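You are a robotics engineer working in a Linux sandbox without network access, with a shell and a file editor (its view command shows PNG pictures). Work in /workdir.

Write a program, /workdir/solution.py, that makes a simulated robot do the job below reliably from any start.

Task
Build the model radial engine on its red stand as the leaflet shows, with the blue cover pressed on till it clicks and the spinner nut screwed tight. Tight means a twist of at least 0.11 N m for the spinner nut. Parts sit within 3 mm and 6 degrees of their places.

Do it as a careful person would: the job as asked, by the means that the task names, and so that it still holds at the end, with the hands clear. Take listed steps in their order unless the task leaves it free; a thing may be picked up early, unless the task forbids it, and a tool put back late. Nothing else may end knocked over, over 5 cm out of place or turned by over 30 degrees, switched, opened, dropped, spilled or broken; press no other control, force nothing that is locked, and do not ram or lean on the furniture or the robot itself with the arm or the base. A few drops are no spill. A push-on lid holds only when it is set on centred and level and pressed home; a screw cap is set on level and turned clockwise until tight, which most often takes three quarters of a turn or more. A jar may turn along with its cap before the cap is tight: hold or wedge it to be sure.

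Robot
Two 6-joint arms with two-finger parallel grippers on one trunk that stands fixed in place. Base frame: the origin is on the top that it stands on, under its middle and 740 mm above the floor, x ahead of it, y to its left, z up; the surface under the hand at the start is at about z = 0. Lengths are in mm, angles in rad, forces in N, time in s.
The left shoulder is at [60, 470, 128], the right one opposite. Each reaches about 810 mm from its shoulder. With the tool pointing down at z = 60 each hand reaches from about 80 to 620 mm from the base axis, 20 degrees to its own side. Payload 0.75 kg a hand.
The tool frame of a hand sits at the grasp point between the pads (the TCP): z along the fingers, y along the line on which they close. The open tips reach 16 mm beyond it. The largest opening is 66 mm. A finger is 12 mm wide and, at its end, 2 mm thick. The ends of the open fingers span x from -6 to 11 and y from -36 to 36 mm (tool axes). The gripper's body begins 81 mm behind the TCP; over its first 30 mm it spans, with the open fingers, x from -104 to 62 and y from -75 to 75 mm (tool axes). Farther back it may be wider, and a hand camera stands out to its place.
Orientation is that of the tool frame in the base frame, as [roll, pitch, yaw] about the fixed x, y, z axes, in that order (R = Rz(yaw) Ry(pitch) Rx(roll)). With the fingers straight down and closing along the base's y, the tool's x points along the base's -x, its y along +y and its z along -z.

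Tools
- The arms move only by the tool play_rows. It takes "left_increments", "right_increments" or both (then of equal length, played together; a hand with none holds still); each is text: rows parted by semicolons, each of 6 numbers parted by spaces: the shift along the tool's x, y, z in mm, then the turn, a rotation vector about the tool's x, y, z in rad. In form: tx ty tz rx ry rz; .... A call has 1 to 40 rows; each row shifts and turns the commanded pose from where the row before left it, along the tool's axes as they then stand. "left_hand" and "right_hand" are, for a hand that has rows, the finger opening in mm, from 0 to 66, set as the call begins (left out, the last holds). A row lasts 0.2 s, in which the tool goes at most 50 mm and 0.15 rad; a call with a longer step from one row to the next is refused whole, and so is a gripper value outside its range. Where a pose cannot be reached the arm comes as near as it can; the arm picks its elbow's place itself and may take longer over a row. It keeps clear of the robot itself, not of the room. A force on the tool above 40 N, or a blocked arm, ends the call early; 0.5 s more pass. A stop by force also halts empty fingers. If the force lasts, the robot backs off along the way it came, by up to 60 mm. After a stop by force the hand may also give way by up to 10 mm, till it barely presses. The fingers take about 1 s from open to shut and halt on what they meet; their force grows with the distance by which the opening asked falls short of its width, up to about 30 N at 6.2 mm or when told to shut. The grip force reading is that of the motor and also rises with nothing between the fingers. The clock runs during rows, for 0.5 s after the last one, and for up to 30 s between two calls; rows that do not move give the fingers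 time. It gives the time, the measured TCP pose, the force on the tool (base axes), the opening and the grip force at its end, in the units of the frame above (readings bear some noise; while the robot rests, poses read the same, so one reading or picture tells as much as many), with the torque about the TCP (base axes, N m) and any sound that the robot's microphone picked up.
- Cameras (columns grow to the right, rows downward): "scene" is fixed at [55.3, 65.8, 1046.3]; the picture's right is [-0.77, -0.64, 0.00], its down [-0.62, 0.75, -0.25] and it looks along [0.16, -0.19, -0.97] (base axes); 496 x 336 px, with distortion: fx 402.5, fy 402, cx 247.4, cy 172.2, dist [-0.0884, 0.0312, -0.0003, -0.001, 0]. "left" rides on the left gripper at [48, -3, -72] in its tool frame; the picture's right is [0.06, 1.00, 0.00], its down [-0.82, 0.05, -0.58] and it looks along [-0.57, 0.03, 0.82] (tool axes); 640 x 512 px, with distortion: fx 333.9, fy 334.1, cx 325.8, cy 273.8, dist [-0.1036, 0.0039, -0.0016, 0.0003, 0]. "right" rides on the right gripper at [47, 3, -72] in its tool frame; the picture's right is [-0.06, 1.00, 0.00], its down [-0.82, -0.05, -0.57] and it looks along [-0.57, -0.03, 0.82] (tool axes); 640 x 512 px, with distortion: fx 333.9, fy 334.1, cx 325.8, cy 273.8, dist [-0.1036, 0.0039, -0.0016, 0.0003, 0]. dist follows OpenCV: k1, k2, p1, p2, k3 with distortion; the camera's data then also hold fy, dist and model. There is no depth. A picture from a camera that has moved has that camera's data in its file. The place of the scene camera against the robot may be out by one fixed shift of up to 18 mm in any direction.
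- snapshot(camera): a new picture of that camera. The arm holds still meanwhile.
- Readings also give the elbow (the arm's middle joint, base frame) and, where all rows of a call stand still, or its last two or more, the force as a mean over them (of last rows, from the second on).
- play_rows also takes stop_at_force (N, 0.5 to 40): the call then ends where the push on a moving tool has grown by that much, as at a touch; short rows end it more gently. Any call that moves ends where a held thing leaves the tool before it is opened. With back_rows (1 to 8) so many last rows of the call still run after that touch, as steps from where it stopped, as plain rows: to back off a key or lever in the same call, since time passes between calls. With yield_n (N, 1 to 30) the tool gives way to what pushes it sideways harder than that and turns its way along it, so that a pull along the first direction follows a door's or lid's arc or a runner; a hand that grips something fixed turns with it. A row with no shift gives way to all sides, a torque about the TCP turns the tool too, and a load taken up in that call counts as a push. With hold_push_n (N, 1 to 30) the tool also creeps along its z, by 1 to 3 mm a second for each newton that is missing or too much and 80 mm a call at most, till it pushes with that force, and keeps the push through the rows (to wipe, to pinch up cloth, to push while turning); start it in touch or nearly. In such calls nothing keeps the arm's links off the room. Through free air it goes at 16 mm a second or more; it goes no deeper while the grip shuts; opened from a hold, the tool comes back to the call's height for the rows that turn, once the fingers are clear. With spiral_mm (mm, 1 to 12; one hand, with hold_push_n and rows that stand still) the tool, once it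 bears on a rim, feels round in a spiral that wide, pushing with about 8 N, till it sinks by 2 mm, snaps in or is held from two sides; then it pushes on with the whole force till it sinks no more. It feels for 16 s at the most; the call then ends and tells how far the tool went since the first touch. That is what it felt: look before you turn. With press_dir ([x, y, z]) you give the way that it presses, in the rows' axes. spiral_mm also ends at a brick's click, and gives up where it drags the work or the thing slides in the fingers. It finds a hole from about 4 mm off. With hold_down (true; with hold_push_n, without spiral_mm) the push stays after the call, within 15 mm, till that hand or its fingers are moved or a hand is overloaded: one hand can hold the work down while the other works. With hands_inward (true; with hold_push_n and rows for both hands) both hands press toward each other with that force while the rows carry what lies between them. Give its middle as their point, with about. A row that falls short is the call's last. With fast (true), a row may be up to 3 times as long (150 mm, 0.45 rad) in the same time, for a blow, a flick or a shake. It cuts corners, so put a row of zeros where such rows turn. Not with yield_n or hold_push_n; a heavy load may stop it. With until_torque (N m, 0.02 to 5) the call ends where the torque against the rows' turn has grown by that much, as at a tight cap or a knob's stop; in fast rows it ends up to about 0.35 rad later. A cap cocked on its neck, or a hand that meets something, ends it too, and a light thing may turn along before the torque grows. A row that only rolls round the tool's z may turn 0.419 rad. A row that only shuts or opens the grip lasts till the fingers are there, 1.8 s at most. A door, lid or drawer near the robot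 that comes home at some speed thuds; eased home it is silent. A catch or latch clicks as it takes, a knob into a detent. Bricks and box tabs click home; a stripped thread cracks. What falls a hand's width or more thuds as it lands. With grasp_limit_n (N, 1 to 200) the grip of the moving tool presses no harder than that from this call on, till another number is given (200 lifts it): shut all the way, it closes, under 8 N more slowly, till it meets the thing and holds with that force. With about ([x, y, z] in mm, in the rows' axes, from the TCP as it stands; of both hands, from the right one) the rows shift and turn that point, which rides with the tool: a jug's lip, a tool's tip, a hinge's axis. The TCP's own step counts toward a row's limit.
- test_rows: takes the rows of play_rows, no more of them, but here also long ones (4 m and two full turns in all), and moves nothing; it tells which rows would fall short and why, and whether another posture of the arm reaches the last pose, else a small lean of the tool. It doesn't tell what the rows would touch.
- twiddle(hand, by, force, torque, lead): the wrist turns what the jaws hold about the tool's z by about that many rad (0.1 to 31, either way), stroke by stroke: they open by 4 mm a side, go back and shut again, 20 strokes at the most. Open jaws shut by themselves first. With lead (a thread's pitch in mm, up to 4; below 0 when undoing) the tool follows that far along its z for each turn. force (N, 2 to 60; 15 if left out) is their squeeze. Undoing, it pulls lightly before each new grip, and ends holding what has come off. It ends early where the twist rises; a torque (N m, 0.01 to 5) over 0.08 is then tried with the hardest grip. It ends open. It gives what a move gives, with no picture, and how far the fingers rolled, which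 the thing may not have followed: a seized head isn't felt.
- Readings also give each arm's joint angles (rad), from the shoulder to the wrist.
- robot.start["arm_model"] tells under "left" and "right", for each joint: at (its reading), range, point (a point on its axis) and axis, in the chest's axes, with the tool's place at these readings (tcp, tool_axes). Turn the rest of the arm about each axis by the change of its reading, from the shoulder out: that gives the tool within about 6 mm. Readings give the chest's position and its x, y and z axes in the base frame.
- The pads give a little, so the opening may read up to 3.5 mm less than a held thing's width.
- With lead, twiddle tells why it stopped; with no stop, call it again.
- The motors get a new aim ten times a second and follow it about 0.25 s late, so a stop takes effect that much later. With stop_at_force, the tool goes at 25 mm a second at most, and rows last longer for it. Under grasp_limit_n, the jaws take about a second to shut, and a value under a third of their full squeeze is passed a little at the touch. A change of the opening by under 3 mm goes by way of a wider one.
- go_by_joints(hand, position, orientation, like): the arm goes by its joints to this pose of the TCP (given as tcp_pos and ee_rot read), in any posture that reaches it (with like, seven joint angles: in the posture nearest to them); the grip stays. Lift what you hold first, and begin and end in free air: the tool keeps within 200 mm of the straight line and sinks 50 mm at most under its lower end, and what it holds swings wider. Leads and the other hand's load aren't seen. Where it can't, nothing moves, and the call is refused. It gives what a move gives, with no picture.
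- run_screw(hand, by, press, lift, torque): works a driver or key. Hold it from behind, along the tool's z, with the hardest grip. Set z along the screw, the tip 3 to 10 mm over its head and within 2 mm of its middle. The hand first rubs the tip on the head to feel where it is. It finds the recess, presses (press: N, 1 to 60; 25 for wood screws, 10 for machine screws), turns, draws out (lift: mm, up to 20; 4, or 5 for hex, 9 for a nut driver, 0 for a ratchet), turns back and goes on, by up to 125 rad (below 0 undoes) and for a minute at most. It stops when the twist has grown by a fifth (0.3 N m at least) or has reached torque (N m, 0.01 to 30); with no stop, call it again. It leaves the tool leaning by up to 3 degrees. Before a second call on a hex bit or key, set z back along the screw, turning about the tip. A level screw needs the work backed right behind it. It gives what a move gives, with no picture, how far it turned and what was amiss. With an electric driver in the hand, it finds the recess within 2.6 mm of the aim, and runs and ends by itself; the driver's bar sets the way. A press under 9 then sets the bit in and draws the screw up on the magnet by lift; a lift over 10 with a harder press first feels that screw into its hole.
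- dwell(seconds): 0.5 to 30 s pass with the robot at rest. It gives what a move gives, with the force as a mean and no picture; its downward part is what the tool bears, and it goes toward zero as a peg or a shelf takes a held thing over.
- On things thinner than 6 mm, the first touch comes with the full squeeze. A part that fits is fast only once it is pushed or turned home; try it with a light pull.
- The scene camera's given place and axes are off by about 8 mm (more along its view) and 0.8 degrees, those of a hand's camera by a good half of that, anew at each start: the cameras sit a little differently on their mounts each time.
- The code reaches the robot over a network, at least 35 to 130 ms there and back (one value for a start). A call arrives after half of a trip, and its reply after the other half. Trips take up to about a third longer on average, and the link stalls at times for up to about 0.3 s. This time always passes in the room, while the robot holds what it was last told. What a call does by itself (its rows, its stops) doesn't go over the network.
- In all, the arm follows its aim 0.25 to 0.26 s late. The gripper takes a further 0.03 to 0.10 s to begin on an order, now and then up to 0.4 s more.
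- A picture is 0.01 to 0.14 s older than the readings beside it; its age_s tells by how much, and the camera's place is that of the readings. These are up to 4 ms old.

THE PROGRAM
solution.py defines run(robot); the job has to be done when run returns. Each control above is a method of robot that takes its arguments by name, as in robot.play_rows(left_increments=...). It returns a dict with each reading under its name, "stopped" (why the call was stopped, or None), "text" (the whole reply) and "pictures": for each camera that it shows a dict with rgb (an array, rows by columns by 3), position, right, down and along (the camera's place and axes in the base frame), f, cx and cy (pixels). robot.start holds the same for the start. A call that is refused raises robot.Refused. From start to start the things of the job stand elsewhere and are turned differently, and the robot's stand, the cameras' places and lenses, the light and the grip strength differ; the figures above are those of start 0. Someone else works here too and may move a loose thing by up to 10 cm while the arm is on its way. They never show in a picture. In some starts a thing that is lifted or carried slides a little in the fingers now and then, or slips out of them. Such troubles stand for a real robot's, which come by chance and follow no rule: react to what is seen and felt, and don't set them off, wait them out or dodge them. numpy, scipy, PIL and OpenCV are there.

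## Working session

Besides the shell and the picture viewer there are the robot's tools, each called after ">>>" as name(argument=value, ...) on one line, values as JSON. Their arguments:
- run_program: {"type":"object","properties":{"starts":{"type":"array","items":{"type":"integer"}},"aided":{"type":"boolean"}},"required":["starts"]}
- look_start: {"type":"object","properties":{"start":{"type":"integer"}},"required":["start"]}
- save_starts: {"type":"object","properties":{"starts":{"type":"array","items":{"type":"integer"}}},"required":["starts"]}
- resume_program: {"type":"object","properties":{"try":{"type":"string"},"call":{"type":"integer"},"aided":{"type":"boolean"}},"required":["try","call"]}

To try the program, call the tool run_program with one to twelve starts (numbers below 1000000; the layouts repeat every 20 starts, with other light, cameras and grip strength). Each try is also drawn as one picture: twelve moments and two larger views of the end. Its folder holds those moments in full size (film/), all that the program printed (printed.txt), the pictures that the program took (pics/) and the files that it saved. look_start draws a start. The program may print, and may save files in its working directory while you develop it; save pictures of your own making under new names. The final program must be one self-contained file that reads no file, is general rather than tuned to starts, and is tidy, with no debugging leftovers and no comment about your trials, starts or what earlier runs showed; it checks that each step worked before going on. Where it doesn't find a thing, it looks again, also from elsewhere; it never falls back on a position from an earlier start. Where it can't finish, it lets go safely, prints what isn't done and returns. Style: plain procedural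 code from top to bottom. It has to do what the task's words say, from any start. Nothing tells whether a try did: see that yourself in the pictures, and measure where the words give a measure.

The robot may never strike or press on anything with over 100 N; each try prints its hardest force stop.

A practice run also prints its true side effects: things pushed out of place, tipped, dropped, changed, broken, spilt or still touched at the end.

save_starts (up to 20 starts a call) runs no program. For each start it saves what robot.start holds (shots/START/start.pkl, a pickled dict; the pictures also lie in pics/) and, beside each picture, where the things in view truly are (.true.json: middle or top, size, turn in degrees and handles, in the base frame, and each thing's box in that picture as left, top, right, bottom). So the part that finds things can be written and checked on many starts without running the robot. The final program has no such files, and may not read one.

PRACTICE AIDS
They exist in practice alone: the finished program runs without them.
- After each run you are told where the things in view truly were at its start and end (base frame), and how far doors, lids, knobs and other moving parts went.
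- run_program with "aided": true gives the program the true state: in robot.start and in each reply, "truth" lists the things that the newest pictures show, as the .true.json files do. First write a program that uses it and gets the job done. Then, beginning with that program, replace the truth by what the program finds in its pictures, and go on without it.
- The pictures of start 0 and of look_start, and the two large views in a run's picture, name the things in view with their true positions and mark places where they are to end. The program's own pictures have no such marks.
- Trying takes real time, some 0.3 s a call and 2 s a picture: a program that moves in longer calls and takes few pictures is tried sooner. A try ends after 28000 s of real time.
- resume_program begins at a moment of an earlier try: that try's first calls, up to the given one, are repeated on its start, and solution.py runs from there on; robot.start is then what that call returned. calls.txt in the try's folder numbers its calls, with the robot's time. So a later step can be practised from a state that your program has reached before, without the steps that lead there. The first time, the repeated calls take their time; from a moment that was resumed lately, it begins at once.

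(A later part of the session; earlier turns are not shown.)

View /workdir/runs/044_start295/film.png

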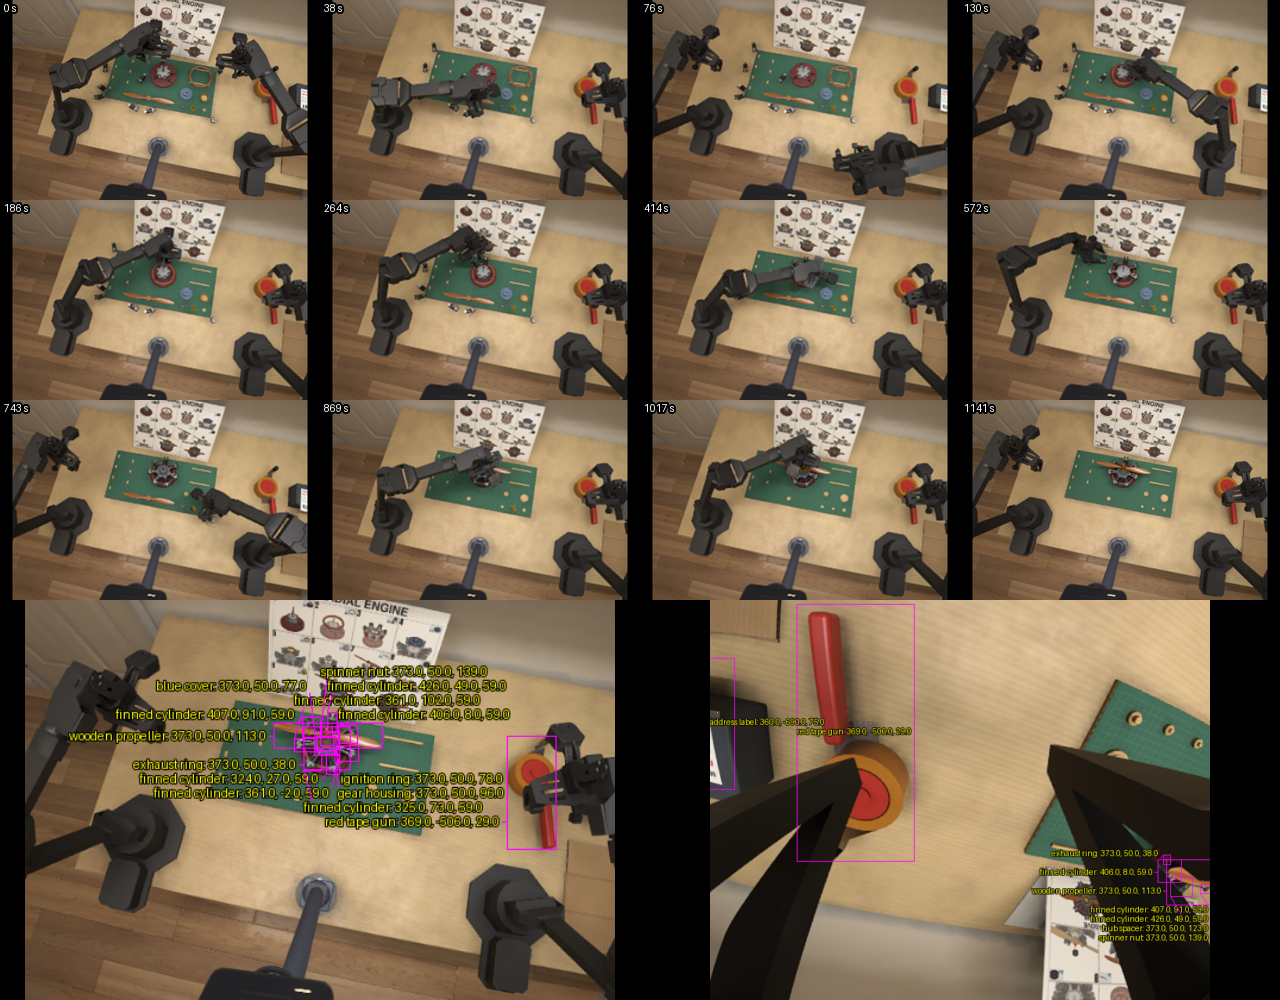

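View /workdir/runs/044_start290/film.png

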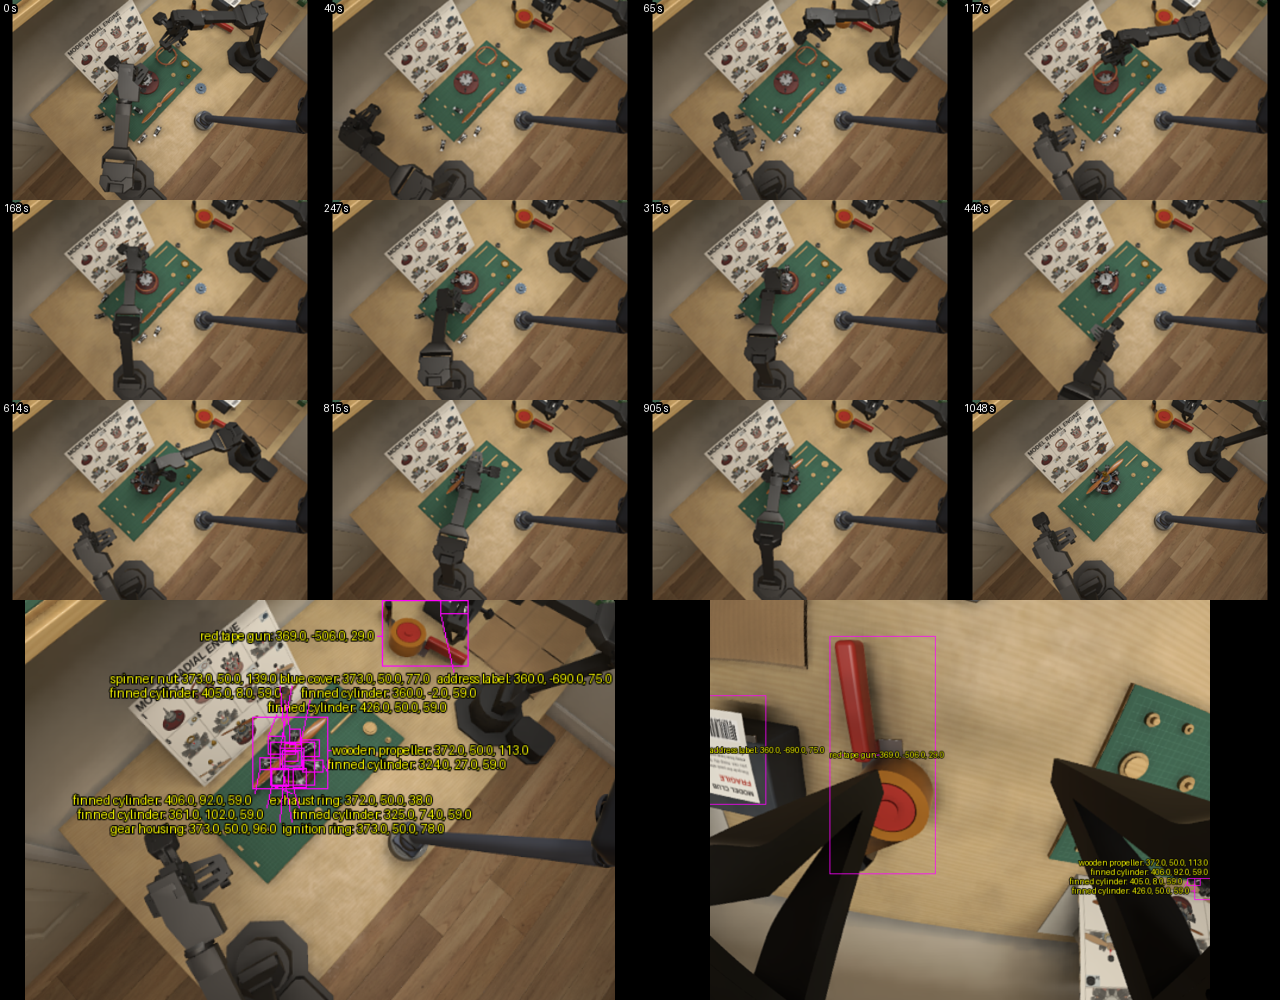

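```bash
cd /workdir; for s in 290 295; do ls runs/044_start$s; grep -v -E '^[0-9]+ [0-9.]+ s [a-z_]+$' runs/044_start$s/calls.txt | head; done; cat runs/044_start*/printed.txt | sort | uniq -c; md5sum solution.py dev/final_v2.py runs/044_start295/solution.py
```

```text
calls.txt
film
film.png
pics
printed.txt
solution.py
calls.txt
film
film.png
pics
printed.txt
solution.py
     12 The engine is built.
      1 The nut has stood up to a twist of 0.18 N m.
      1 The nut has stood up to a twist of 0.20 N m.
      3 The nut has stood up to a twist of 0.21 N m.
      2 The nut has stood up to a twist of 0.22 N m.
      3 The nut has stood up to a twist of 0.23 N m.
      1 The nut has stood up to a twist of 0.24 N m.
      1 The nut has stood up to a twist of 0.26 N m.
      1 Trying again: the fingers did not get round the finned cylinder
      2 Trying again: the finned cylinder is not where it was
edaacd862f97450eaff4c994a311e1df  solution.py
edaacd862f97450eaff4c994a311e1df  dev/final_v2.py
edaacd862f97450eaff4c994a311e1df  runs/044_start295/solution.py
```

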